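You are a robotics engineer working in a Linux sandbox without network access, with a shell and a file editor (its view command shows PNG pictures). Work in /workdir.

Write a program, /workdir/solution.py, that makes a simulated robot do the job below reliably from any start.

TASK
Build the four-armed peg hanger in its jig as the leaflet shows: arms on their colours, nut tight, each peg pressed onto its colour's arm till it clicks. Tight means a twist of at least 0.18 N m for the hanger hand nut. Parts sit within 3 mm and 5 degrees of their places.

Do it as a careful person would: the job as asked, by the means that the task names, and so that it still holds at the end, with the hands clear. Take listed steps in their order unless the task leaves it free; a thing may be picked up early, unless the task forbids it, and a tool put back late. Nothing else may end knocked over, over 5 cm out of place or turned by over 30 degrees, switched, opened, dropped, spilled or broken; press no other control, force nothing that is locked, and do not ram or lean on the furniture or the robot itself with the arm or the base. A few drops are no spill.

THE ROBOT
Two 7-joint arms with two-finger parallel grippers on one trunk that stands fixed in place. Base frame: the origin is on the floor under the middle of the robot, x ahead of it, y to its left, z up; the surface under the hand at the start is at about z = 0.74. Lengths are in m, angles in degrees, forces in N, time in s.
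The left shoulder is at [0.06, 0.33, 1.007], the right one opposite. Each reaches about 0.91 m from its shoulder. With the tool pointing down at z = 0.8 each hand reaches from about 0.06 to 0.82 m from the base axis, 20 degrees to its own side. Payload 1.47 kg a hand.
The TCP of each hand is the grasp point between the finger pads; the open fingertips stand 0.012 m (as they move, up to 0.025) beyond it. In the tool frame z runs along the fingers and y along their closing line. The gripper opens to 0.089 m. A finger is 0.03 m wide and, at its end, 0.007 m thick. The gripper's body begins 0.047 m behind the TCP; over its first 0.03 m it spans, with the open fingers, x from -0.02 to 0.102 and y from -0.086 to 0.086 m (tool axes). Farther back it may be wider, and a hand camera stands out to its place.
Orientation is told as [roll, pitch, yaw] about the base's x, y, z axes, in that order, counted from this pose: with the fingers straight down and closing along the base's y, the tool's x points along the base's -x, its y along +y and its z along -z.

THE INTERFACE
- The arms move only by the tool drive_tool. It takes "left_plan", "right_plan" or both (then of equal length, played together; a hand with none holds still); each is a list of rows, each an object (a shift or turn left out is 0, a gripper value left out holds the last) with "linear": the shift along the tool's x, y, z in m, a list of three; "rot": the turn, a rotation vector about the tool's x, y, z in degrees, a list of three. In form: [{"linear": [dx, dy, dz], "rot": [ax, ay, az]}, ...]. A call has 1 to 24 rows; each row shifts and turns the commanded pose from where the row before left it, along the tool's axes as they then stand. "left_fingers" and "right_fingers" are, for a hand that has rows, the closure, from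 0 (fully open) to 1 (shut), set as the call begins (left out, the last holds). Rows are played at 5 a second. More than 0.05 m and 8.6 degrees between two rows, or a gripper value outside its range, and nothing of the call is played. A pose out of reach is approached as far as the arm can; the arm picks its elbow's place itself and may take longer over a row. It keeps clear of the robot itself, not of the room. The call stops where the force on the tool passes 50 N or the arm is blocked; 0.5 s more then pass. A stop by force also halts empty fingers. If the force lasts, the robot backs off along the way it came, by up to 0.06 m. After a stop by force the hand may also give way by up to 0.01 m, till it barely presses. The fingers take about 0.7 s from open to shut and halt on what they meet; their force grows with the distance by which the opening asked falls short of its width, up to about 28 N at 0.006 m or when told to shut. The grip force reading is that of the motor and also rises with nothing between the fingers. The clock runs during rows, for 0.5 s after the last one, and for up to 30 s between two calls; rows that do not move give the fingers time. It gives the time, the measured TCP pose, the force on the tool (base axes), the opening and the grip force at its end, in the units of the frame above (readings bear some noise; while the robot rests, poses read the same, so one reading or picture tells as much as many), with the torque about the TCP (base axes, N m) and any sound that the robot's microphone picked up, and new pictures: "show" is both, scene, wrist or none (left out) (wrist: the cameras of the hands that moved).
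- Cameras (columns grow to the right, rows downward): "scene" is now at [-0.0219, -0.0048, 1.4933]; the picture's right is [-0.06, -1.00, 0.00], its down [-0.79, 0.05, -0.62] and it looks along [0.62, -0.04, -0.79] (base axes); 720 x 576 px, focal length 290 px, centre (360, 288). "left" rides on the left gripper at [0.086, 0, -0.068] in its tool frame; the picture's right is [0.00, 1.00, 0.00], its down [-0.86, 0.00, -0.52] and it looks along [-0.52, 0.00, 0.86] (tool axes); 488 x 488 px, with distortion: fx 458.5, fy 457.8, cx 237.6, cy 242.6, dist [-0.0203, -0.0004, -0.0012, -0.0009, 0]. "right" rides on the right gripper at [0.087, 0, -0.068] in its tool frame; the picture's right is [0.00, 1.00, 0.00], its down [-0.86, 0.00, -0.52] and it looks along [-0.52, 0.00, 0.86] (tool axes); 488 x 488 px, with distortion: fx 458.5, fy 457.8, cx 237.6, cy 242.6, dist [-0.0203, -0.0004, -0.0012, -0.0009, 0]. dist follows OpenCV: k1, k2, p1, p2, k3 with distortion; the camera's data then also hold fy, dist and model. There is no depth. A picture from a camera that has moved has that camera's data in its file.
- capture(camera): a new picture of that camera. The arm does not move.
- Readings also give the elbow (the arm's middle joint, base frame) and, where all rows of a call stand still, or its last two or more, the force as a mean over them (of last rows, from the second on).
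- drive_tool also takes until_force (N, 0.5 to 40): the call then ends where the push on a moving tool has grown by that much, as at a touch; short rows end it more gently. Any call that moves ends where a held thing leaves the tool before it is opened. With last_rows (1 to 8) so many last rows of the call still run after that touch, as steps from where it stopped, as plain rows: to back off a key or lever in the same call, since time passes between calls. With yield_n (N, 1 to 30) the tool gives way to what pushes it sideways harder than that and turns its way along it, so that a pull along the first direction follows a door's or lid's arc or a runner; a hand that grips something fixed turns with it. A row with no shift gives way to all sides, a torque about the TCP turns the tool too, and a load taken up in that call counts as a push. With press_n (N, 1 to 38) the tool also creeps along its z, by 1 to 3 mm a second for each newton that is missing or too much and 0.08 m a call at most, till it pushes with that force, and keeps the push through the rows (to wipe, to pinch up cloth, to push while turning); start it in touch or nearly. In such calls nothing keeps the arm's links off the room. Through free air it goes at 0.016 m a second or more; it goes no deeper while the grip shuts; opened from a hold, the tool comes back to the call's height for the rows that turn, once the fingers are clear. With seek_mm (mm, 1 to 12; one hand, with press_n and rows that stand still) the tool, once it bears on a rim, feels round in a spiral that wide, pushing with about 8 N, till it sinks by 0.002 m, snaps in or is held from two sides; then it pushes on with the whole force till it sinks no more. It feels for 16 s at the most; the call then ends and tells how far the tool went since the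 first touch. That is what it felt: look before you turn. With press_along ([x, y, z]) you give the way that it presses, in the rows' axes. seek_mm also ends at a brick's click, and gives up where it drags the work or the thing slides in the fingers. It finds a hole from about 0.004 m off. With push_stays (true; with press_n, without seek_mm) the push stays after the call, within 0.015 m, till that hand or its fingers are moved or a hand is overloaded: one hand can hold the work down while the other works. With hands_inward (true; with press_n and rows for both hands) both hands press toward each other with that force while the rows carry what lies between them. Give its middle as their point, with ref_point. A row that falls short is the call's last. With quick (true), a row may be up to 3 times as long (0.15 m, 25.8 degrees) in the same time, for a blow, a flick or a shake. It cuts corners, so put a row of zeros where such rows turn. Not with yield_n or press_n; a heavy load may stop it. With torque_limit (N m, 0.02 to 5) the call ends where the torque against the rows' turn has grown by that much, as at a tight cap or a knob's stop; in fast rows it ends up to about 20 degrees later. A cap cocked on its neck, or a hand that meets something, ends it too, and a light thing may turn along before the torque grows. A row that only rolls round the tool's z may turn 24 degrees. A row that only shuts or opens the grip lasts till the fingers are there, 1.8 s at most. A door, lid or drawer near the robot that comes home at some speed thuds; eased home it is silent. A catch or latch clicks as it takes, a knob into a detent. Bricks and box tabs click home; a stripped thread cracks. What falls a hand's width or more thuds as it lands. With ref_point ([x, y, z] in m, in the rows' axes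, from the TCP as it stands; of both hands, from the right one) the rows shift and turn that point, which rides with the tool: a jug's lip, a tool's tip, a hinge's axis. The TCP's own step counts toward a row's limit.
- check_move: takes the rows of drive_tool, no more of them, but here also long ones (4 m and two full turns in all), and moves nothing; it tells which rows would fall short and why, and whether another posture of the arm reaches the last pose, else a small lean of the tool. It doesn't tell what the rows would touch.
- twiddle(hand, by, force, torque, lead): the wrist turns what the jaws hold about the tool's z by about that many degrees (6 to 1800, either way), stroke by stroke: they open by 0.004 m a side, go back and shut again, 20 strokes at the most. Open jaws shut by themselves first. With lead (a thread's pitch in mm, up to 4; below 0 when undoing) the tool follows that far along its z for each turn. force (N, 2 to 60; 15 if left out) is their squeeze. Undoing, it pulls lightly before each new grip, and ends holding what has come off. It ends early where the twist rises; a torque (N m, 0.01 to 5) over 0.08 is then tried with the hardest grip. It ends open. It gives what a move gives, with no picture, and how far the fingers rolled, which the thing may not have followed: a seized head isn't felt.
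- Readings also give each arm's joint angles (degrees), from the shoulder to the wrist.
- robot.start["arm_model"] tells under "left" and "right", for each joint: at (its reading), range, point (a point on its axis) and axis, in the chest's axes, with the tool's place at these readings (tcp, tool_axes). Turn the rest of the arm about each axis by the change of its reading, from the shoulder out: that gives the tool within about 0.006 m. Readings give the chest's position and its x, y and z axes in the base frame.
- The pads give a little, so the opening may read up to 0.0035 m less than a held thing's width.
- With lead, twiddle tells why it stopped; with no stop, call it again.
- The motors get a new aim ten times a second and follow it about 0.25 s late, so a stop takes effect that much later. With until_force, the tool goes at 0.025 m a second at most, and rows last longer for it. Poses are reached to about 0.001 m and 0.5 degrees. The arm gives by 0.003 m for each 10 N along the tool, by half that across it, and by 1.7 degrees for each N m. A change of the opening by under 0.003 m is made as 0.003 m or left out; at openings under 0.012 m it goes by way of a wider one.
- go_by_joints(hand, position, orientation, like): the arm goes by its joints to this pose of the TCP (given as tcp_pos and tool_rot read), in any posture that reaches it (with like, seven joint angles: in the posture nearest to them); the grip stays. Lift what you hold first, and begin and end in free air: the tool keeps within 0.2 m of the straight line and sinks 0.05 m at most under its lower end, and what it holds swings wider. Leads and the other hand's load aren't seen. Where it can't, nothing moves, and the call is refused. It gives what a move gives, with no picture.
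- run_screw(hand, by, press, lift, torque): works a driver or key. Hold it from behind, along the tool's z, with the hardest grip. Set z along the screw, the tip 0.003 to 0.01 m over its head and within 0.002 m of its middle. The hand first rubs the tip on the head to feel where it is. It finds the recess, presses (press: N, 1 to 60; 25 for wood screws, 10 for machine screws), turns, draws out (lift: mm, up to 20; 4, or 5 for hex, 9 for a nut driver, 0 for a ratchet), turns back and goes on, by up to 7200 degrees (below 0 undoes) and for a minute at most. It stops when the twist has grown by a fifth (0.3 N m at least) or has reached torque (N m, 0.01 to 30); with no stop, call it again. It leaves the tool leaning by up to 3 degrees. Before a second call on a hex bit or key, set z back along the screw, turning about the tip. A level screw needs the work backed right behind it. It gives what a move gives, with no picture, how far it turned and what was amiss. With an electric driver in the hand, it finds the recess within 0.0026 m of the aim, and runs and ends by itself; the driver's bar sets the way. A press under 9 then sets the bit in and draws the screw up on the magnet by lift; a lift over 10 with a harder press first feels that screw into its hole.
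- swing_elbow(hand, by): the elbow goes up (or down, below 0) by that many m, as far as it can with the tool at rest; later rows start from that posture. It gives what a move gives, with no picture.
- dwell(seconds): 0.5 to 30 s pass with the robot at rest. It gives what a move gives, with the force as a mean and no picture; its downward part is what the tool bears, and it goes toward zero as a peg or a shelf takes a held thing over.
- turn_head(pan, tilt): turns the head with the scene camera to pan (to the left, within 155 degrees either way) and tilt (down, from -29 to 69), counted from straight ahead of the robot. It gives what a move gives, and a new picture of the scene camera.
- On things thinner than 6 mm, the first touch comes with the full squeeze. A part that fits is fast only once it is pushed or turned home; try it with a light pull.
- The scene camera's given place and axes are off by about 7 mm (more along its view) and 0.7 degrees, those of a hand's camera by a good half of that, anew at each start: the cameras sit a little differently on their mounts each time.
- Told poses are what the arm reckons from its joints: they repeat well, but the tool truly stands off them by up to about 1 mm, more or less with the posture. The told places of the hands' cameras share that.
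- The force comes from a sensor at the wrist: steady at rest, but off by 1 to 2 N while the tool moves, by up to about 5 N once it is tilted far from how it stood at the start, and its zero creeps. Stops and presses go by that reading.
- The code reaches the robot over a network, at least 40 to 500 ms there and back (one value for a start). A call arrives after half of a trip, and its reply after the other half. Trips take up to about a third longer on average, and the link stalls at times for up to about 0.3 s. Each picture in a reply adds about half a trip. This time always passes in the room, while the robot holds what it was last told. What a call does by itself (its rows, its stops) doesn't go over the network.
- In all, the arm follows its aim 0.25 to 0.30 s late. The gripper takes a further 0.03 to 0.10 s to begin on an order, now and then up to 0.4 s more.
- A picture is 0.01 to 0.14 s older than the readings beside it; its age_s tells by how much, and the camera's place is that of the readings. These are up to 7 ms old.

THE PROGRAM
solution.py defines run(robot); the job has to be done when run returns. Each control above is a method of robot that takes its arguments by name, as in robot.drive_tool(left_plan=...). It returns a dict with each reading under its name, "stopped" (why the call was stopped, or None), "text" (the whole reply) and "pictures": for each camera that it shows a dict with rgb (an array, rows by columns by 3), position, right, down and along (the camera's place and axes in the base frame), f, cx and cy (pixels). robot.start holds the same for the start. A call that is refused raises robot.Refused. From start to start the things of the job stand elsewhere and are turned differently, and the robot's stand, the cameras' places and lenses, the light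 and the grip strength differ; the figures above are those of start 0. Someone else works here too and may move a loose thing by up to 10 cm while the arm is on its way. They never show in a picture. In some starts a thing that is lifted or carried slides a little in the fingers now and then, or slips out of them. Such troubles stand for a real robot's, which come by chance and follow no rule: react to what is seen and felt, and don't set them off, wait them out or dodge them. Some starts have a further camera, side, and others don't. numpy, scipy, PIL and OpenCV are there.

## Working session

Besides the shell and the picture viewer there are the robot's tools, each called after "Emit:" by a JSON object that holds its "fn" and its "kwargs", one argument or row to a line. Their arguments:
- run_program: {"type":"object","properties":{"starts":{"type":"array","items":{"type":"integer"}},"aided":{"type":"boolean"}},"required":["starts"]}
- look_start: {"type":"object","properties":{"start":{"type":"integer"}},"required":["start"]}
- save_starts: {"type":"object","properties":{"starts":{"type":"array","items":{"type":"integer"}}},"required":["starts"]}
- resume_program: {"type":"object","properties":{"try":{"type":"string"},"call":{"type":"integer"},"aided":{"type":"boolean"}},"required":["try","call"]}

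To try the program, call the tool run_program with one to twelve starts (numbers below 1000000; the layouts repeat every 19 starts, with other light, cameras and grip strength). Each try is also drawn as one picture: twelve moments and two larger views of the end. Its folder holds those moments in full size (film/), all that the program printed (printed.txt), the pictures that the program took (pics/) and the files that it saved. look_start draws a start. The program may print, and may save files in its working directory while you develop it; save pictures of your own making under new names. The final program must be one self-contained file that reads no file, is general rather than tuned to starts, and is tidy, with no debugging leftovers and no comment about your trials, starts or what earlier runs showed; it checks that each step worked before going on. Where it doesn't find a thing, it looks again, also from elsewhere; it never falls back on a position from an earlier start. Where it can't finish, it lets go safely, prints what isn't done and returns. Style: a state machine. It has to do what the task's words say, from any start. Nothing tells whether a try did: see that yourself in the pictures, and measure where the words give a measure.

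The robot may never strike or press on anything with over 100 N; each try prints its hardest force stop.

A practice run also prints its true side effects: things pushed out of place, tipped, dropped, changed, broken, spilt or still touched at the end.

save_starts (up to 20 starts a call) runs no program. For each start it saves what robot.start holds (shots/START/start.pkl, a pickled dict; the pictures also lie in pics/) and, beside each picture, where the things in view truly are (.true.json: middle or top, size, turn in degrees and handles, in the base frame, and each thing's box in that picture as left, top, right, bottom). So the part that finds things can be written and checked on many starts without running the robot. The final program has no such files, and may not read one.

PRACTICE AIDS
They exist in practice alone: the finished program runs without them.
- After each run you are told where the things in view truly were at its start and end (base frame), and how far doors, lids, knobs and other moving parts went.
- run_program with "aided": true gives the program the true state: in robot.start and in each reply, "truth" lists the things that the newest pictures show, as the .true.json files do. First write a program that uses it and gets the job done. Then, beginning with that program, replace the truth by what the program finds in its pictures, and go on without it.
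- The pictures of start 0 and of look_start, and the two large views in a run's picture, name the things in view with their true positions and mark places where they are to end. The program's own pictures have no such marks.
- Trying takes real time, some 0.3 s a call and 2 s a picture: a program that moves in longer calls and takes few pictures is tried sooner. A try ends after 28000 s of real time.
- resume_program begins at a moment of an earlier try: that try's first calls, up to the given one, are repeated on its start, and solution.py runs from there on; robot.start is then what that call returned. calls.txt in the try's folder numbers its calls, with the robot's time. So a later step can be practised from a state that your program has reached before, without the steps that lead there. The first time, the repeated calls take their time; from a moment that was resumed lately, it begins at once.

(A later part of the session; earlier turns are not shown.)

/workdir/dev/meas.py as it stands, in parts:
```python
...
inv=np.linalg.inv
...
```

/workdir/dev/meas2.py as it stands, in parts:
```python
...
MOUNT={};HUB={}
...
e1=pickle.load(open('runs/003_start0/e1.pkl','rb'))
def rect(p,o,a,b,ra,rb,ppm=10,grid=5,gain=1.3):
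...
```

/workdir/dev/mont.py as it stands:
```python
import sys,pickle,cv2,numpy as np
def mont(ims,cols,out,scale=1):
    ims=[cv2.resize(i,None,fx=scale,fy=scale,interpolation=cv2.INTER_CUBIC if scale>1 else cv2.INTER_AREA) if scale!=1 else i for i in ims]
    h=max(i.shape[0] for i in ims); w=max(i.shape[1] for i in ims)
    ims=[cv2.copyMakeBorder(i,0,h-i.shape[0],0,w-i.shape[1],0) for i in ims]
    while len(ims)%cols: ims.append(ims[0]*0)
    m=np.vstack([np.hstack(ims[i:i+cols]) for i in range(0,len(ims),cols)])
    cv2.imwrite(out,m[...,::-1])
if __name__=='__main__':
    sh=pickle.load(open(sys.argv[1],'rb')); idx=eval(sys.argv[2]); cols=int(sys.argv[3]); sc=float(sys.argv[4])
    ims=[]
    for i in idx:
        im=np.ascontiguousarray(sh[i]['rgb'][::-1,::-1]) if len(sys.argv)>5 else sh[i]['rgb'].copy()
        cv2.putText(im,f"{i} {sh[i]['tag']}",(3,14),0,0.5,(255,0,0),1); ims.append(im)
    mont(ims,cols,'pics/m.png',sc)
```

```bash
cd /workdir; cat runs/005_start0/printed.txt | cut -c1-170 | head -24;  python3 dev/mont.py runs/005_start0/e3.pkl "[7,8,9,11,12,13,14,15,16]" 3 1.1 
```

```text
left move [0.4  0.35 1.  ] err [-0.1  0.2  0.4] 0.45 None [24.3, -29.0, -23.3, 136.3, -11.6, 71.3, -42.2] F [0.0, -0.1, -0.3] t 4.2
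left move [0.4  0.3  1.05] err [-0.7 -0.3  0.1] 0.52 None [-0.7, -27.4, 4.8, 129.2, 1.9, 77.8, 92.9] F [-0.1, 0.1, 0.0] t 8.6
right move [ 0.5  -0.27  0.95] err [-0.1 -0.2 -0.3] 0.14 None [35.5, -4.2, -26.5, 124.1, -2.3, 59.7, -79.8] F [-0.1, 0.0, 0.1] t 12.0
right move [ 0.5  -0.27  0.9 ] err [-0.3  0.1 -0.3] 0.66 None [31.5, 0.0, -23.1, 128.6, 0.3, 51.6, 8.8] F [0.1, -0.2, 0.3] t 15.3
     [0.499, -0.2647, 0.9007] [-0.2, -0.2, 179.6] w 0.0707 0.0 F [0.0, -0.2, 0.2] None 17.3 []
     [0.499, -0.2647, 0.9007] [-0.2, -0.2, 179.6] w 0.0529 0.2 F [0.2, 0.2, 0.5] None 20.0 []
     [0.499, -0.2647, 0.9007] [-0.2, -0.2, 179.6] w 0.036 0.1 F [0.0, 0.1, 0.3] None 22.6 []
     [0.499, -0.2647, 0.9007] [-0.2, -0.2, 179.6] w 0.018 0.1 F [0.3, 0.1, 0.3] None 25.0 []
     [0.499, -0.2646, 0.9007] [-0.2, -0.2, 179.6] w 0.008 0.1 F [0.0, 0.1, 0.3] None 27.7 []
     [0.499, -0.2647, 0.9007] [-0.2, -0.2, 179.6] w 0.0 22.5 F [0.0, 0.0, 0.3] None 30.1 []
     [0.499, -0.2647, 0.9007] [-0.2, -0.2, 179.6] w 0.036 0.0 F [0.1, -0.1, 0.4] None 32.8 []
right move [ 0.5  -0.27  0.81] err [-0.1 -0.3 -0.5] 0.17 None [29.9, 10.7, -21.4, 133.7, 6.8, 36.4, 3.3] F [0.3, -0.1, 0.2] t 35.0
     [0.4988, -0.2651, 0.8099] [-0.1, 0.2, -179.9] w 0.036 0.0 F [0.3, 0.0, 0.2] None 36.9 []
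     [0.4988, -0.2651, 0.8099] [-0.1, 0.2, -179.9] w 0.0121 27.4 F [0.2, 0.1, 0.2] None 39.4 []
right move [ 0.5  -0.27  0.81] err [0.  0.  0.1] 0.3 None [30.0, 10.3, -21.5, 133.8, 6.5, 36.6, 3.5] F [0.1, -0.2, 0.2] t 40.9
right move [ 0.5  -0.27  0.81] err [ 0.  -0.2  0.2] 0.44 None [30.2, 10.1, -21.7, 133.1, 5.6, 37.9, 4.2] F [-0.2, 0.0, 0.0] t 41.9
right move [ 0.5  -0.27  0.82] err [ 0.  -0.5 -0.9] 0.3 None [30.1, 9.2, -21.7, 133.6, 5.8, 37.7, 4.0] F [0.3, -0.1, 0.2] t 42.9
right move [ 0.5  -0.27  0.83] err [-0.4  0.2  0.6] 0.58 None [30.5, 8.0, -22.0, 132.6, 4.2, 40.4, 5.8] F [0.1, -0.4, 0.0] t 43.9
right move [ 0.5  -0.27  0.9 ] err [0.2 0.  0. ] 0.33 None [30.4, -0.1, -22.0, 128.8, 0.3, 51.3, 8.0] F [-0.2, -0.2, 0.0] t 45.6
right move [ 0.45 -0.1   1.05] err [ 0.5 -0.3 -1.5] 0.22 None [39.3, -5.1, -8.3, 109.1, -1.0, 76.1, 31.2] F [0.1, 0.0, 0.1] t 48.9
left move [ 0.45 -0.01  1.06] err [1.6 0.3 2. ] 0.57 None [16.8, -8.8, 6.9, 126.1, 65.6, 56.6, 78.2] F [-0.2, 0.2, -2.4] t 51.6
left move [0.47 0.12 1.15] err [ 0.2 -0.3 -1.2] 0.22 None [7.9, -13.1, -5.3, 116.1, 55.0, 80.4, 80.9] F [0.2, 0.1, -2.7] t 53.7
right move [ 0.45 -0.1   1.05] err [0.  0.3 0.6] 0.24 None [34.2, -5.1, -3.5, 108.8, -0.2, 76.3, 121.0] F [0.2, -0.1, 0.1] t 57.3
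left move [0.45 0.01 1.06] err [ 0.3  1.  -0.1] 0.2 None [15.2, -10.4, 5.4, 127.7, 65.0, 59.1, 76.2] F [0.1, 1.1, -2.5] t 59.4
```

View /workdir/pics/m.png

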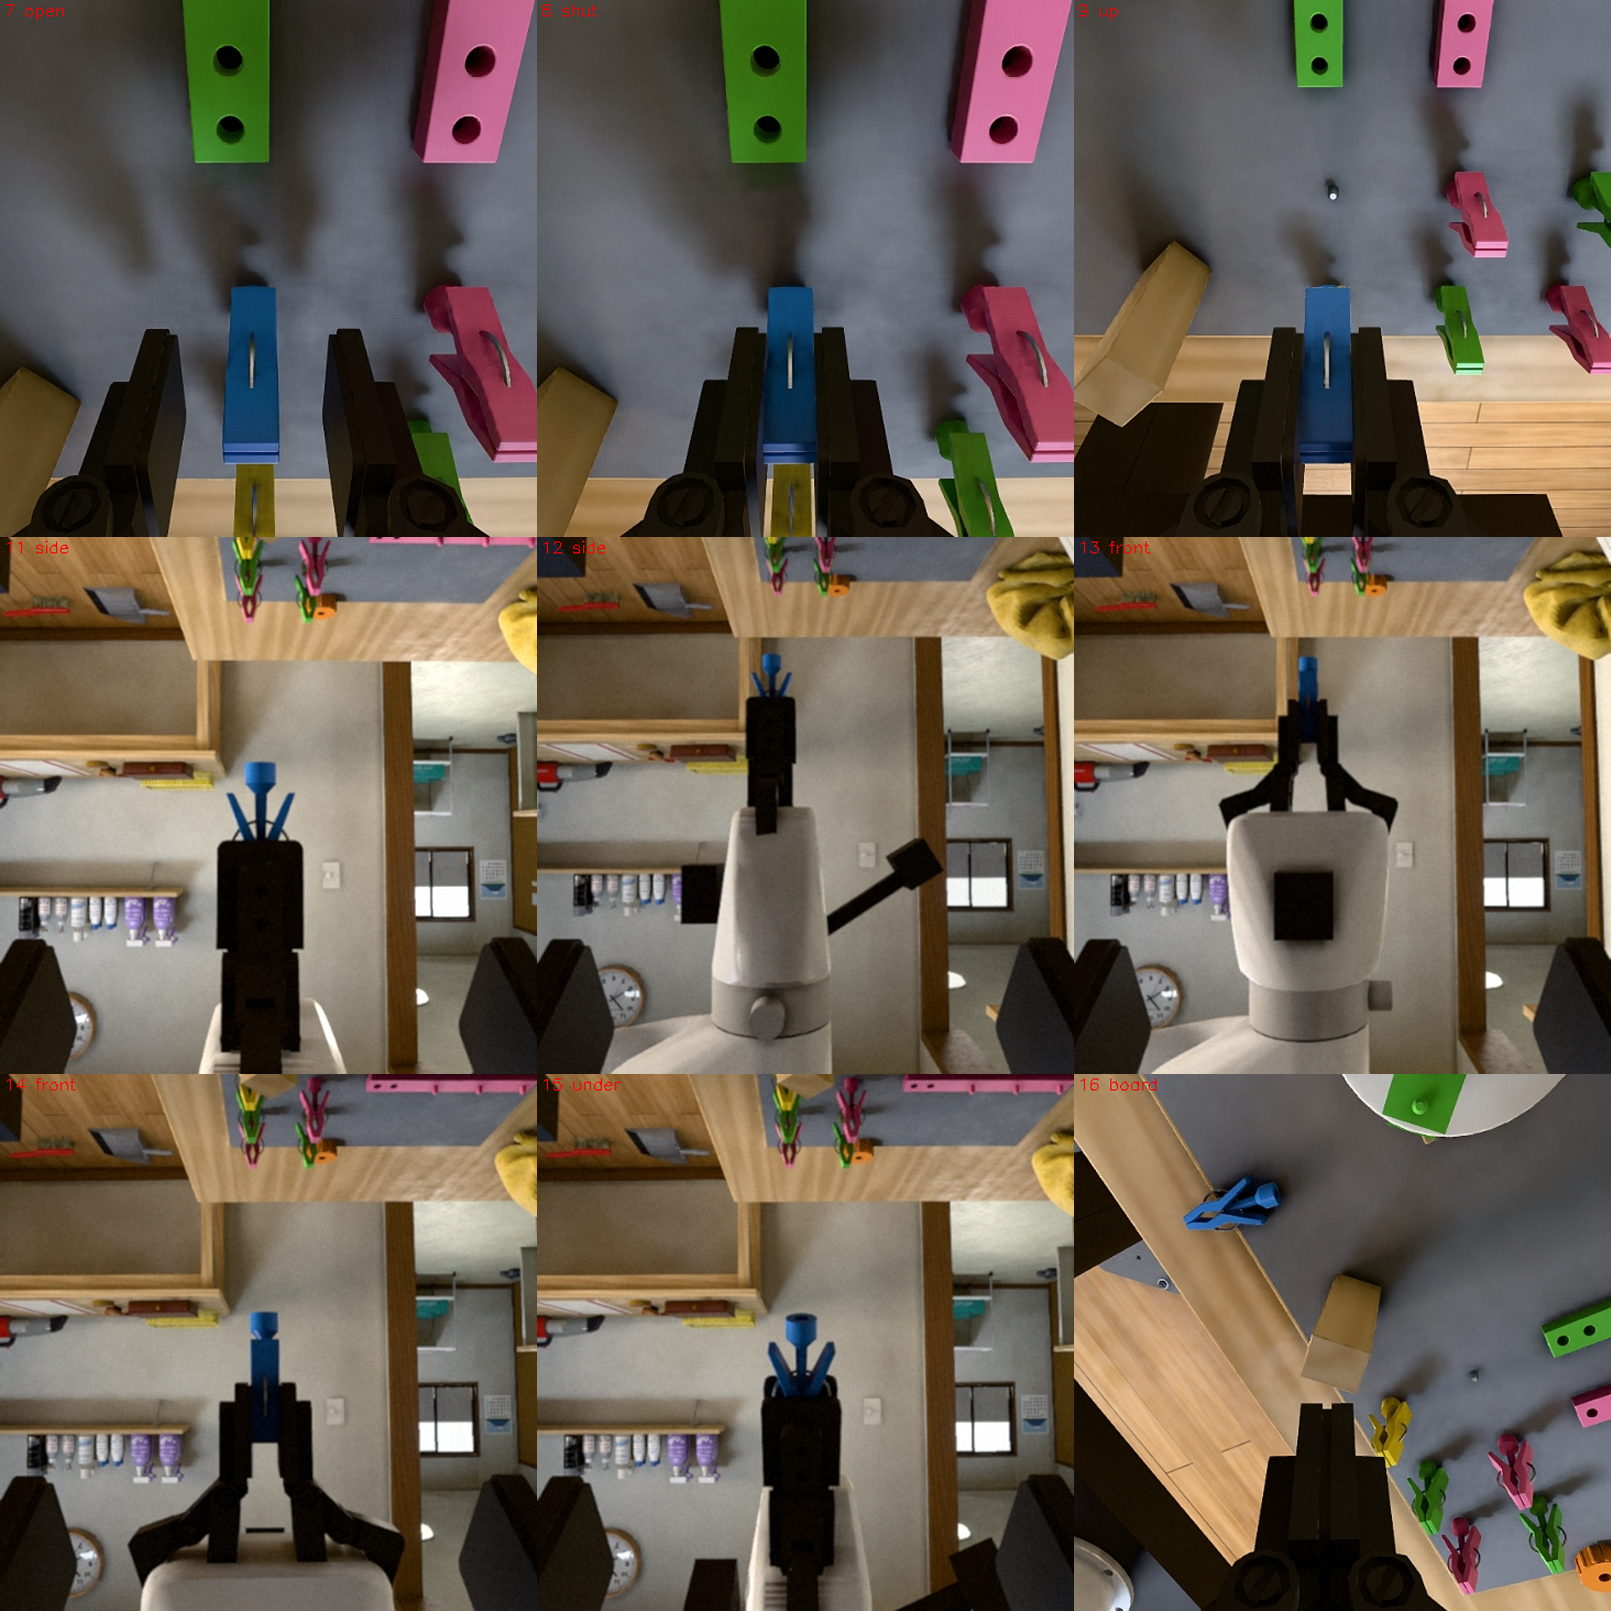

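```bash
cd /workdir; cat > dev/meas3.py <<'E'
import sys; sys.path.insert(0,'dev')
from meas2 import *
e3=pickle.load(open('runs/005_start0/e3.pkl','rb'))
t=e3[11]['both']['right'][0]; t2=e3[12]['both']['right'][0]; t3=e3[13]['both']['right'][0]
ims=[rect(e3[11],t,[1,0,0],[0,0,1],(-25,25),(-62,2),ppm=11),rect(e3[14],e3[14]['both']['right'][0],[0,0,0]+np.array([1,0,0]),[0,0,1],(-25,25),(-62,2),ppm=11,gain=2.5),
 rect(e3[16],[0.42,-0.105,0.766],Rot.from_euler('z',79,degrees=True).apply([1,0,0]),Rot.from_euler('z',79,degrees=True).apply([0,1,0]),(-32,32),(-32,32),ppm=11)]
a=np.hstack([i[:700] for i in ims])
ims=[rect(e3[12],t2,[1,0,0],[0,0,1],(-70,120),(-40,180),ppm=3.5,grid=10,gain=2),rect(e3[13],t3,[1,0,0],[0,0,1],(-80,80),(-40,180),ppm=3.5,grid=10,gain=2),rect(e3[14],e3[14]['both']['right'][0],[1,0,0],[0,0,1],(-70,5),(-40,70),ppm=7,grid=5,gain=2.5)]
b=np.hstack([i[:765] for i in ims])
mont([a,b],1,'pics/m.png')
E
python3 dev/meas3.py
```

```text
(no output)
```

View /workdir/pics/m.png

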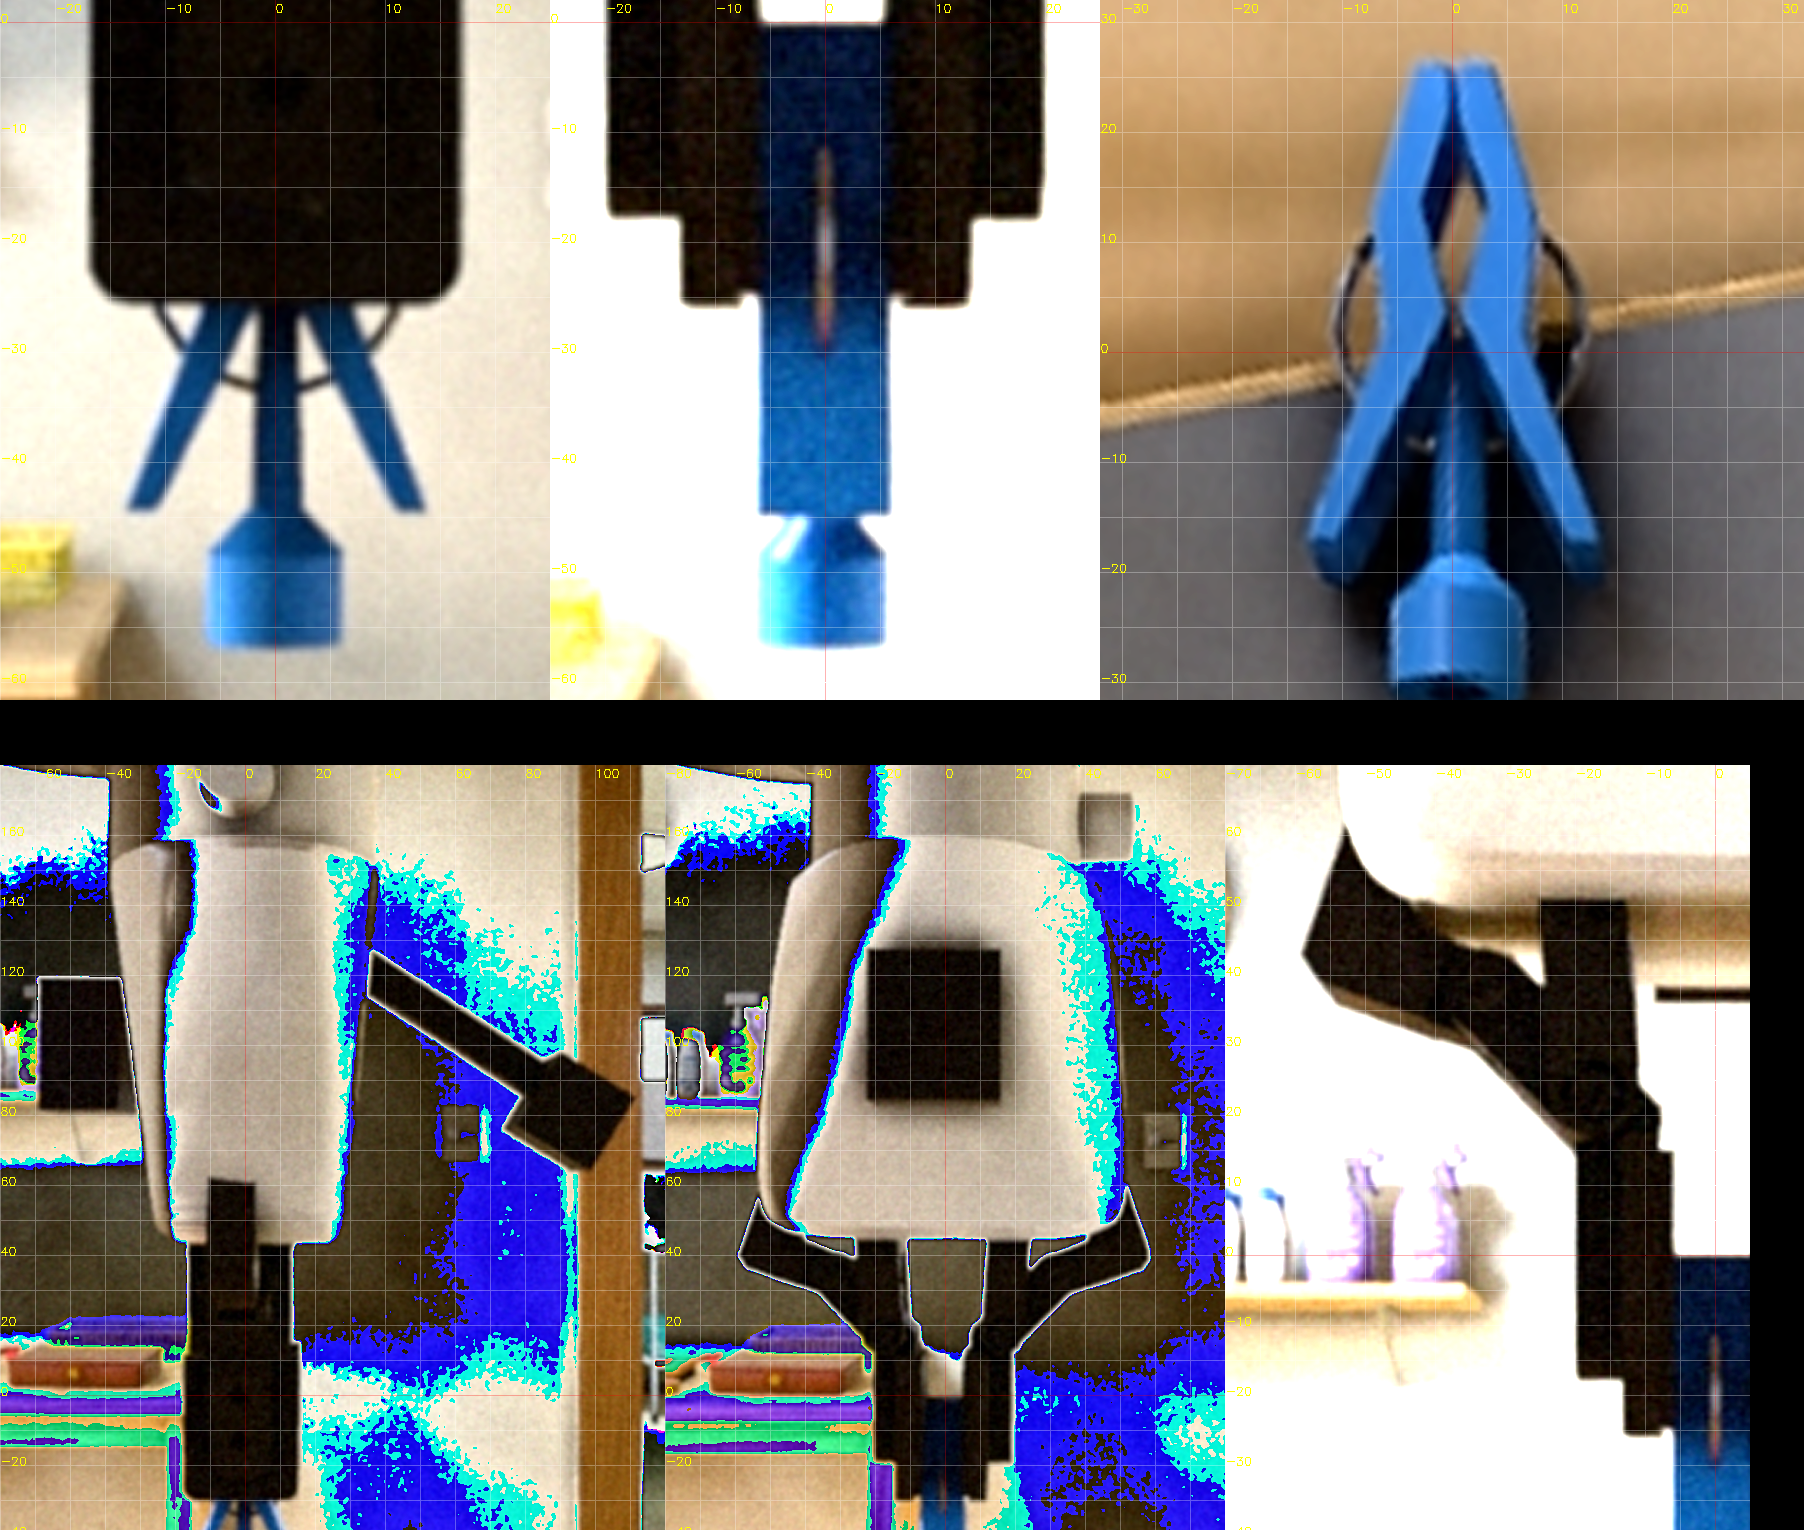

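```bash
cd /workdir; cat > dev/meas4.py <<'E'
import sys; sys.path.insert(0,'dev')
from meas2 import *
e3=pickle.load(open('runs/005_start0/e3.pkl','rb'))
hub=HUB['right'][:3,3]; d=np.array([1,1,0])/2**.5; e=np.array([-1,1,0])/2**.5
b=hub*[1,1,0]+[0,0,0.754]
a=[rect(e1[3],hub,d,e,(-175,-105),(-25,25),ppm=6),rect(e1[3],hub,d,e,(105,175),(-25,25),ppm=6),rect(e1[3],b,d,e,(-175,-105),(-25,25),ppm=6),rect(e1[3],b,d,e,(105,175),(-25,25),ppm=6)]
c=[rect(e1[3],b,[0,-1,0],[1,0,0],(-70,70),(-160,150),ppm=2.2,grid=10),rect(e1[13],[0.521,-0.452,0.770],[0,-1,0],[1,0,0],(-25,25),(-40,40),ppm=8.5),rect(e1[14],[0.692,0.255,0.768],[0,-1,0],[1,0,0],(-22,22),(-40,40),ppm=8.5),rect(e1[14],[0.692,0.255,0.758],[0,-1,0],[1,0,0],(-55,55),(-62,62),ppm=5.5)]
f=[rect(e1[15],[0.692,0.255,0.754],[0,-1,0],[0,0,1],(-50,50),(-35,35),ppm=6),rect(e1[7],b+[-0.035,0,0],[0,-1,0],[0,0,1],(-50,50),(-10,95),ppm=4),rect(e3[9],[0.499,-0.265,0.754],[0,1,0],[0,0,1],(-15,15),(-10,25),ppm=12),rect(e1[13],b,[0,-1,0],[1,0,0],(350,400),(-70,0),ppm=6)]
mont([np.hstack([i[:300] for i in a]),np.hstack([i[:680] for i in c]),np.hstack([i[:420] for i in f])],1,'pics/m.png')
im=cv2.imread('pics/m.png'); cv2.imwrite('pics/m.png',np.vstack([im[:300],im[680:680*2+420]]))
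E
python3 dev/meas4.py
```

```text
(no output)
```

View /workdir/pics/m.png

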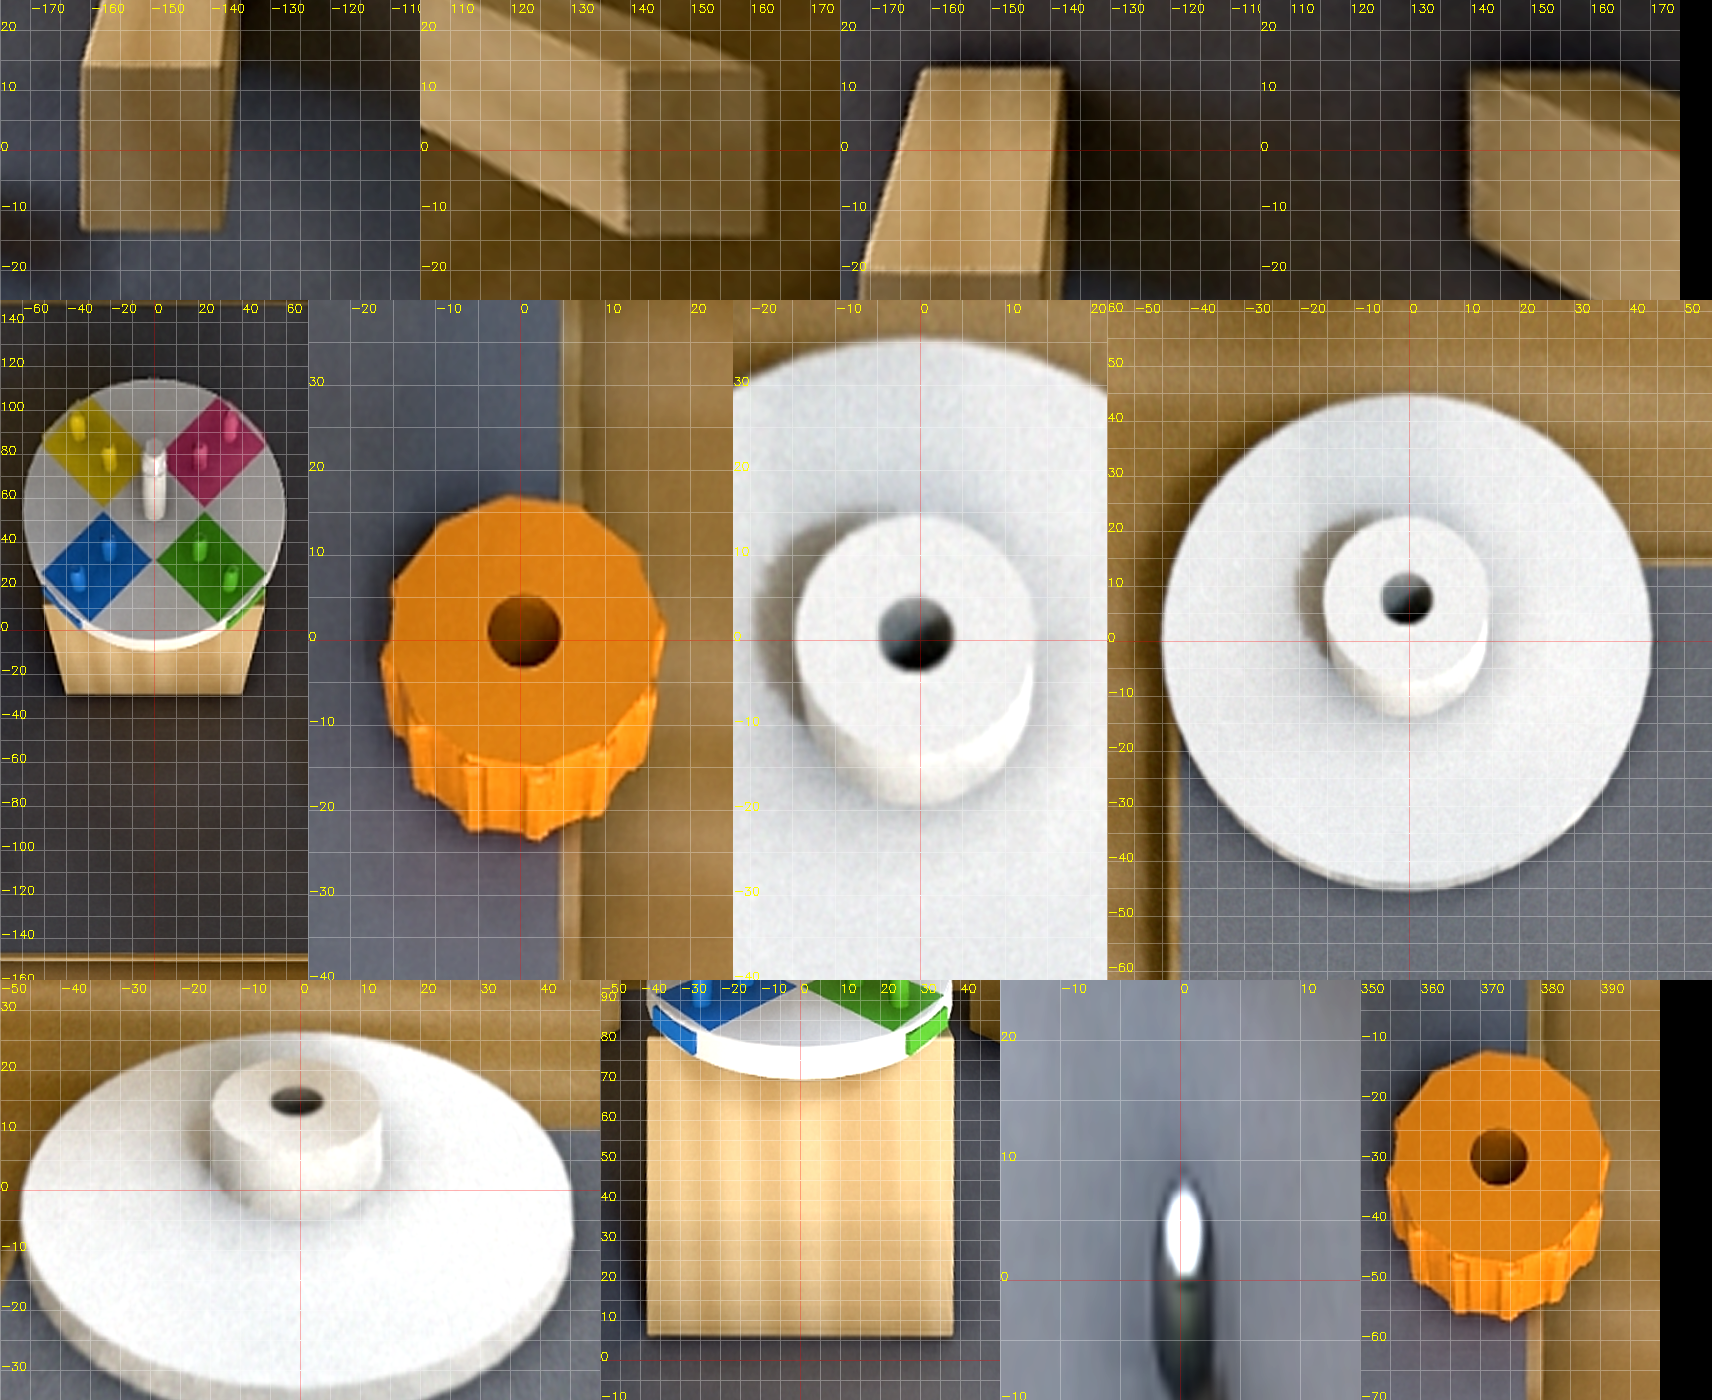

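```bash
mkdir -p /workdir/src; cd /workdir/src; cat > a_geom.py <<'E'
"""Build the four-armed peg hanger in its jig.

Both hand cameras are calibrated on the hub's coloured seats. From then on all
poses are 4 x 4 matrices in the jig's frame: the origin is the middle of the
hub's top, z is up and x points between the yellow and the pink seat. Parts are
found by colour, measured by fitting their outlines, and moved with grasps that
are checked for reach and clearance. A state machine (class Job) takes the
leaflet's steps in order and checks each one before it goes on.
"""
import itertools
from collections import namedtuple

import cv2
import numpy as np
from scipy import ndimage
from scipy.spatial import ConvexHull
from scipy.spatial.transform import Rotation

MM = 0.001


# ---------------------------------------------------------------- rigid motions

def frame(position=(0, 0, 0), rotation=np.eye(3)):
    pose = np.eye(4)
    pose[:3, :3], pose[:3, 3] = rotation, position
    return pose


def shift(x=0.0, y=0.0, z=0.0):
    return frame((x, y, z))


def turn(axis, degrees):
    return frame(rotation=Rotation.from_euler(axis, degrees, degrees=True).as_matrix())


def nudge(step):
    """The motion for a shift (m) and a rotation vector (rad), six numbers."""
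    return frame(step[:3], Rotation.from_rotvec(step[3:6]).as_matrix())


def step_between(first, second):
    """The six numbers that nudge first, in its own axes, to second."""
    change = inverse(first) @ second
    return np.r_[change[:3, 3], Rotation.from_matrix(change[:3, :3]).as_rotvec()]


def gap(first, second):
    """Distance (m) and angle (degrees) between two poses."""
    step = step_between(first, second)
    return np.linalg.norm(step[:3]), np.degrees(np.linalg.norm(step[3:]))


def inverse(pose):
    return np.linalg.inv(pose)


def apply(pose, points):
    """Points carried by a pose, or by each of a stack of poses."""
    return points @ np.swapaxes(pose[..., :3, :3], -1, -2) + pose[..., None, :3, 3]


def raised(pose, height):
    pose = pose.copy()
    pose[..., 2, 3] += height
    return pose


def unit(vector):
    return vector / (np.linalg.norm(vector, axis=-1, keepdims=True) + 1e-12)


def dot(first, second):
    return (first * second).sum(-1)


def heading(pose):
    return np.degrees(np.arctan2(pose[1, 0], pose[0, 0]))


def lean(pose):
    """Degrees between a pose's z and the vertical, upward."""
    return np.degrees(np.arccos(np.clip(pose[..., 2, 2], -1, 1)))


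def swing(first, second):
    """Rotation vector of the shortest turn from one direction to another."""
    axis = np.cross(first, second)
    return unit(axis) * np.arctan2(np.linalg.norm(axis), dot(first, second))


def spread(shift_mm, turn_degrees):
    """Standard deviations of the six numbers of a step."""
    return np.r_[np.broadcast_to(shift_mm, 3) * MM, np.radians(np.broadcast_to(turn_degrees, 3))]


DOWN = turn('y', 180)       # the tool with its fingers straight down


# ---------------------------------------------------------------- shapes (mm)

def box(xs, ys, zs):
    return np.array(list(itertools.product(xs, ys, zs))) * MM


def lathe(profile, x=0.0, sides=20):
    """A convex round piece from (radius, height) pairs."""
    angles = np.arange(sides) * 2 * np.pi / sides
    return np.array([(x + r * np.cos(a), r * np.sin(a), z) for r, z in profile for a in angles]) * MM


def slab(outline, half_width):
    """A convex outline in x and z, drawn out along y."""
    return np.array([(x, y, z) for x, z in outline for y in (-half_width, half_width)]) * MM


def surface_points(pieces, spacing):
    """Points all over convex pieces, about spacing apart."""
    points = []
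    for piece in pieces:
        for a, b, c in piece[ConvexHull(piece).simplices]:
            count = int(2 * max(map(np.linalg.norm, (a - b, b - c, c - a))) / spacing) + 1
            i, j = np.triu_indices(count + 1)
            points.append(a + np.outer(i, b - c) / count + np.outer(j, c - a) / count)
    points = np.concatenate(points)
    _, kept = np.unique(np.round(points / spacing), axis=0, return_index=True)
    return np.concatenate([points[kept]] + [piece for piece in pieces if len(piece) <= 12])


class Shape:
    """Convex pieces, and the rims of holes as (x, z, radius, side of z they face)."""

    def __init__(self, name, pieces, rims=(), middle=0.0):
        self.name, self.pieces = name, pieces
        self.rims = [(x * MM, z * MM, radius * MM, side) for x, z, radius, side in rims]
        self.middle = np.array([0, 0, middle * MM])
        self.cloud = surface_points(pieces, 4 * MM)


def mirrored(outline):
    return [slab(outline, 6), slab([(-x, z) for x, z in outline], 6)]


STUDS = (-14.5, 25.5, 65.5)         # along an arm, from its middle
ARM = Shape('arm', [box((-74.5, 74.5), (-9, 9), (0, 10))]
            + [lathe([(2.5, 10), (2.5, 15), (1.3, 17)], x, 10) for x in STUDS],
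            [(x, z, 3.25, side) for x in (-66.5, -51.5) for z, side in ((10, 1), (0, -1))], 5)
PLATE = Shape('plate', [lathe([(44, 0), (44, 4)], sides=48), lathe([(14, 4), (14, 14)])],
              [(0, 14, 4.5, 1), (0, 0, 4.5, -1)], 3)
NUT = Shape('nut', [lathe([(15.8, 0), (15.8, 16)], sides=24)], [(0, 16, 4.3, 1), (0, 0, 4.3, -1)], 8)
PEG = Shape('peg', [lathe([(6, 0), (6, 8), (2.2, 12)], sides=16), lathe([(2.2, 12), (2.2, 31)], sides=8)]
            + mirrored([(13.3, 12), (10.5, 12), (0.3, 32), (6.2, 31)])
            + mirrored([(0.3, 32), (6.2, 31), (7, 42), (2.8, 42)])
            + mirrored([(2.8, 42), (7, 42), (3.3, 56), (0.2, 56), (0.2, 53)]), middle=28)

SEATS = {'yellow': 45, 'blue': 135, 'green': -135, 'pink': -45}     # directions from the hub's middle
PEG_ORDER = ('pink', 'yellow', 'blue', 'green')
ARM_RADIUS = 88.5 * MM              # from the hub's middle to a seated arm's middle
ARM_TOP, PLATE_TOP = 10 * MM, 24 * MM
BOARD_Z, TABLE_Z = -86 * MM, -100 * MM
BOARD = box((-150, 140), (-378, 378), (-100, -86))
JIG = ([box((-29, 29), (-40, 40), (-86, -6)), lathe([(44, -6), (44, 0)], sides=32), lathe([(4, 0), (4, 30)], sides=8)]
       + [apply(turn('z', angle), box((138, 162), (-14, 14), (-86, 0))) for angle in SEATS.values()])
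HUB_PINS = [apply(turn('z', angle), lathe([(2.8, 0), (2.8, 9.5)], x, 8)) for angle in SEATS.values() for x in (22, 37)]
RACK = [shift(x * MM, side * y * MM, BOARD_Z) for x in (-62, -120) for y in (185, 243, 301) for side in (1, -1)]
HUB_ABOVE_FLOOR = 0.74 - TABLE_Z    # roughly; the cameras measure it
E
cat > c_robot.py <<'E'


# ---------------------------------------------------------------- the robot

FULL_OPENING = 89 * MM
CAMERA = frame((0.0866, 0, -0.068), Rotation.from_matrix(
    np.array([[0, 1, 0], [-0.8560, 0, -0.5170], [-0.5170, 0, 0.8560]]).T).as_matrix())
UPPER_ARM, FOREARM, FOREARM_KINK, WRIST_OFFSET, TOOL_LENGTH = 0.2977, 0.3512, np.radians(12.75), 0.076, 0.247
ROW_SHIFT, ROW_TURN, CALL_ROWS = 0.045, 8.2, 24


class Trouble(Exception):
    """A step did not go as it should."""


class Dropped(Trouble):
    """The held part is no longer in the hand."""


def fingertip(opening):
    """How far the fingertips stand beyond the TCP."""
    return np.sqrt(0.055 ** 2 - (opening / 2 - 0.009) ** 2) - 0.030


def finger_pieces(opening):
    inner, tip = opening / 2 / MM, fingertip(opening) / MM
    return [box((-16, 16), (side * inner, side * (inner + thick)), (tip - start, tip - end))
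            for side in (1, -1) for thick, start, end in ((7, 0, 8), (13, 7.5, 40))]


def knuckle_pieces(opening):
    inner, tip = opening / 2 / MM, fingertip(opening) / MM
    wide = 57 + 0.7 * inner
    return [np.concatenate([box((-half, half), [side * y], [z]) for y, z in outline])
            for side in (1, -1) for half, outline in (
                (15, [(inner, tip - 40), (inner + 13, tip - 40), (inner + 31, tip - 57), (inner + 5, tip - 70)]),
                (9, [(inner + 29, tip - 54), (wide, -39), (wide, -48), (52, -70), (20, -55)]))]


BODY = [np.concatenate([box((-24, 24), (-52, 52), [-46]), box((-38, 38), (-46, 46), [-150])]),
        box((-57, -30), (-17, 17), (-120, -78)), box((66, 104), (-20, 20), (-98, -47)),
        box((24, 66), (-8, 8), (-125, -47)), lathe([(54, -150), (54, -290)], sides=12)]


class Hand:
    """One arm: where its tool is, what it can reach, and its moves, all in the jig's frame."""

    def __init__(self, robot, name):
        self.robot, self.name = robot, name
        self.side = 1 if name == 'left' else -1
        self.reply = robot.start
        self.shoulder = np.add(robot.start['chest position'], robot.start['arm_model'][name]['point'][0])
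        self.jig = np.eye(4)            # the jig in the base frame, as this arm reckons it
        self.mount = np.eye(4)          # the true camera in the told camera's frame
        self.offset = np.zeros(6)       # tool as told by the camera's data, less tool as told by the readings
        self.aim = self.told()
        self.sounds = ''

    def reading(self, name):
        return self.reply[f'{self.name}_{name}']

    def told(self):
        rotation = Rotation.from_euler('xyz', self.reading('tool_rot'), degrees=True).as_matrix()
        return frame(self.reading('tcp_pos'), rotation) @ DOWN

    def corrected(self, pose, sign):
        rotation = Rotation.from_rotvec(sign * self.offset[3:]).as_matrix() @ pose[:3, :3]
        return frame(pose[:3, 3] + sign * self.offset[:3], rotation)

    @property
    def pose(self):
        return inverse(self.jig) @ self.corrected(self.told(), 1)

    @property
    def aimed(self):
        return inverse(self.jig) @ self.corrected(self.aim, 1)

    @property
    def opening(self):
        return self.reading('grip_width')

    @property
    def camera(self):
        """The true camera in the tool's frame."""
        return CAMERA @ self.mount

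    def posture(self, poses):
        """With the elbow up: spare reach (m), the wrist's bend and the last joint's turn (degrees)."""
        poses = self.jig @ poses
        x, z = poses[..., :3, 0], poses[..., :3, 2]
        flange = poses[..., :3, 3] - TOOL_LENGTH * z - self.shoulder
        forearm = unit(flange * (1, 1, 0))
        for _ in range(5):
            outward = unit(forearm - dot(forearm, z)[..., None] * z)
            wrist = flange - WRIST_OFFSET * outward
            span = np.linalg.norm(wrist, axis=-1)
            fold = np.arccos(np.clip((span ** 2 + FOREARM ** 2 - UPPER_ARM ** 2) / (2 * span * FOREARM), -1, 1))
            rise = (np.arcsin(wrist[..., 2] / span) - fold - FOREARM_KINK)[..., None]
            forearm = np.cos(rise) * unit(wrist * (1, 1, 0)) + np.sin(rise) * (0, 0, 1)
        bend = np.degrees(np.arccos(np.clip(dot(forearm, z), -1, 1)))
        twist = np.degrees(np.arctan2(dot(np.cross(outward, x), z), dot(outward, x)))
        return np.minimum(UPPER_ARM + FOREARM - span, span - 0.2), bend, twist

    def strain(self, poses):
        """0 for an easy pose, growing toward the arm's limits, infinite beyond them."""
        spare, bend, twist = self.posture(poses)
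        cost = (2 * np.clip(1 - spare / 0.04, 0, None) ** 2 + 2 * np.clip((35 - bend) / 15, 0, None) ** 2
                + 2 * np.clip((abs(twist) - 140) / 25, 0, None) ** 2)
        return np.where((spare > 0.006) & (bend > 18) & (bend < 150) & (abs(twist) < 165), cost, np.inf)

    def call(self, control, **arguments):
        """Make a call that moves this hand, and take in its readings."""
        self.reply = getattr(self.robot, control)(**arguments)
        self.sounds += ' '.join(line for line in self.reply['text'].splitlines() if line.startswith('sound'))
        stopped = self.reply['stopped']
        distance, angle = gap(self.aim, self.told())
        if stopped or control != 'drive_tool' or distance > 6 * MM or angle > 3:
            self.aim = self.told()
        if stopped and 'left the tool' in stopped:
            raise Dropped('the part left the fingers')
        return stopped

    def drive(self, poses, row_shift=ROW_SHIFT, rest=0, opening=None, **options):
        """Go through poses in straight steps, then rest for some rows. Tells why it stopped, or None."""
        aims = [self.aim]
        for pose in poses:
            start, goal = aims[-1], self.corrected(self.jig @ pose, -1)
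            distance, angle = gap(start, goal)
            count = int(max(distance / row_shift, angle / ROW_TURN)) + 1
            step = step_between(start, goal)
            aims += [start @ nudge(step * (index + 1) / count) for index in range(count)]
        aims += [aims[-1]] * rest
        if opening is not None:
            options[f'{self.name}_fingers'] = float(np.clip(1 - opening / FULL_OPENING, 0, 1))
        for first in range(0, len(aims) - 1, CALL_ROWS):
            part = aims[first:first + CALL_ROWS + 1]
            steps = [step_between(a, b).round(7) for a, b in zip(part, part[1:])]
            rows = [{'linear': step[:3].tolist(), 'rot': np.degrees(step[3:]).tolist()} for step in steps]
            self.aim = part[-1]
            stopped = self.call('drive_tool', **{f'{self.name}_plan': rows}, **options)
            if stopped:
                return stopped
        return None

    def grip(self, opening):
        self.drive([], rest=2, opening=opening)

    def settle(self, goal, tolerance=0.4 * MM):
        """Work off what is left of a move's error."""
        for attempt in range(4):
            distance, angle = gap(self.pose, goal)
            if distance < tolerance * (1 + attempt / 3) and angle < 0.3 + 0.05 * attempt:
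                return
            error = step_between(self.pose, goal)
            self.drive([self.aimed @ nudge(0.6 * error) if attempt else goal], rest=1)

    def sweep(self, start, goal):
        """Poses along a straight move whose turn keeps the last joint inside its range."""
        tilt = swing(start[:3, 2], goal[:3, 2])
        tilted = frame(rotation=Rotation.from_rotvec(tilt).as_matrix() @ start[:3, :3])
        short = heading(inverse(tilted) @ goal)
        wanted = self.posture(goal)[2] - self.posture(start)[2]
        roll = short + 360 * np.round((wanted - short) / 360)
        distance = np.linalg.norm(goal[:3, 3] - start[:3, 3])
        count = int(max(distance / ROW_SHIFT, np.hypot(roll, np.degrees(np.linalg.norm(tilt))) / ROW_TURN)) + 1
        return [frame(start[:3, 3] + share * (goal[:3, 3] - start[:3, 3]),
                      Rotation.from_rotvec(share * tilt).as_matrix() @ start[:3, :3]) @ turn('z', share * roll)
                for share in np.arange(1, count + 1) / count]

    def look(self):
        """A new picture from this hand's camera."""
        picture = Picture(self.robot.capture(camera=self.name)['pictures'][self.name], self)
        tool, told = picture.told @ inverse(CAMERA), self.told()
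        offset = np.r_[tool[:3, 3] - told[:3, 3], Rotation.from_matrix(tool[:3, :3] @ told[:3, :3].T).as_rotvec()]
        if np.linalg.norm(offset[:3]) < 5 * MM:
            self.offset = offset
        return picture
E
cd ..; python3 - <<'E'
import pickle,sys,numpy as np
sys.path.insert(0,'dev')
from meas2 import *
# leaflet corners by triangulation (start 0)
def ray(p,uv):
    T=told(p)@MOUNT[p['hand']]
    K=np.array([[p['f'],0,p['cx']],[0,p['fy'],p['cy']],[0,0,1]])
    q=cv2.undistortPoints(np.array([[uv]],'f8'),K,p['dist'])[0,0]
    d=T[:3,:3]@np.r_[q,1]; return T[:3,3],d/np.linalg.norm(d)
def tri(obs):
    A=0;b=0
    for p,uv in obs:
        o,d=ray(p,uv);M=np.eye(3)-np.outer(d,d);A=A+M;b=b+M@o
    return np.linalg.solve(A,b)
f=lambda x,y,ox=0,oy=0:(487-(x-ox)/1.7,487-(y-oy)/1.7)
np.set_printoptions(precision=3)
print('top left',tri([(e1[0],f(163,201)),(e1[1],f(1068,186,830))]))
print('5/6 line',tri([(e1[0],f(289,535)),(e1[1],f(1262,658,830)),(e1[2],f(40,1485,0,830))]))
print('3/4 top',tri([(e1[0],f(663,254)),(e1[2],f(569,1088,0,830))]))
o,d=ray(e1[0],f(87,690)); print('bottom left',o+d*(0.74-o[2])/d[2])
o,d=ray(e1[0],f(800,772)); print('bottom right',o+d*(0.74-o[2])/d[2])
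o,d=ray(e1[0],f(20,522)); print('table back',o+d*(0.74-o[2])/d[2])
E
```

```text
top left [0.985 0.072 1.006]
5/6 line [ 0.853 -0.021  0.828]
3/4 top [ 0.898 -0.234  0.98 ]
bottom left [0.831 0.099 0.74 ]
bottom right [ 0.764 -0.286  0.74 ]
table back [1.05  0.245 0.74 ]
```

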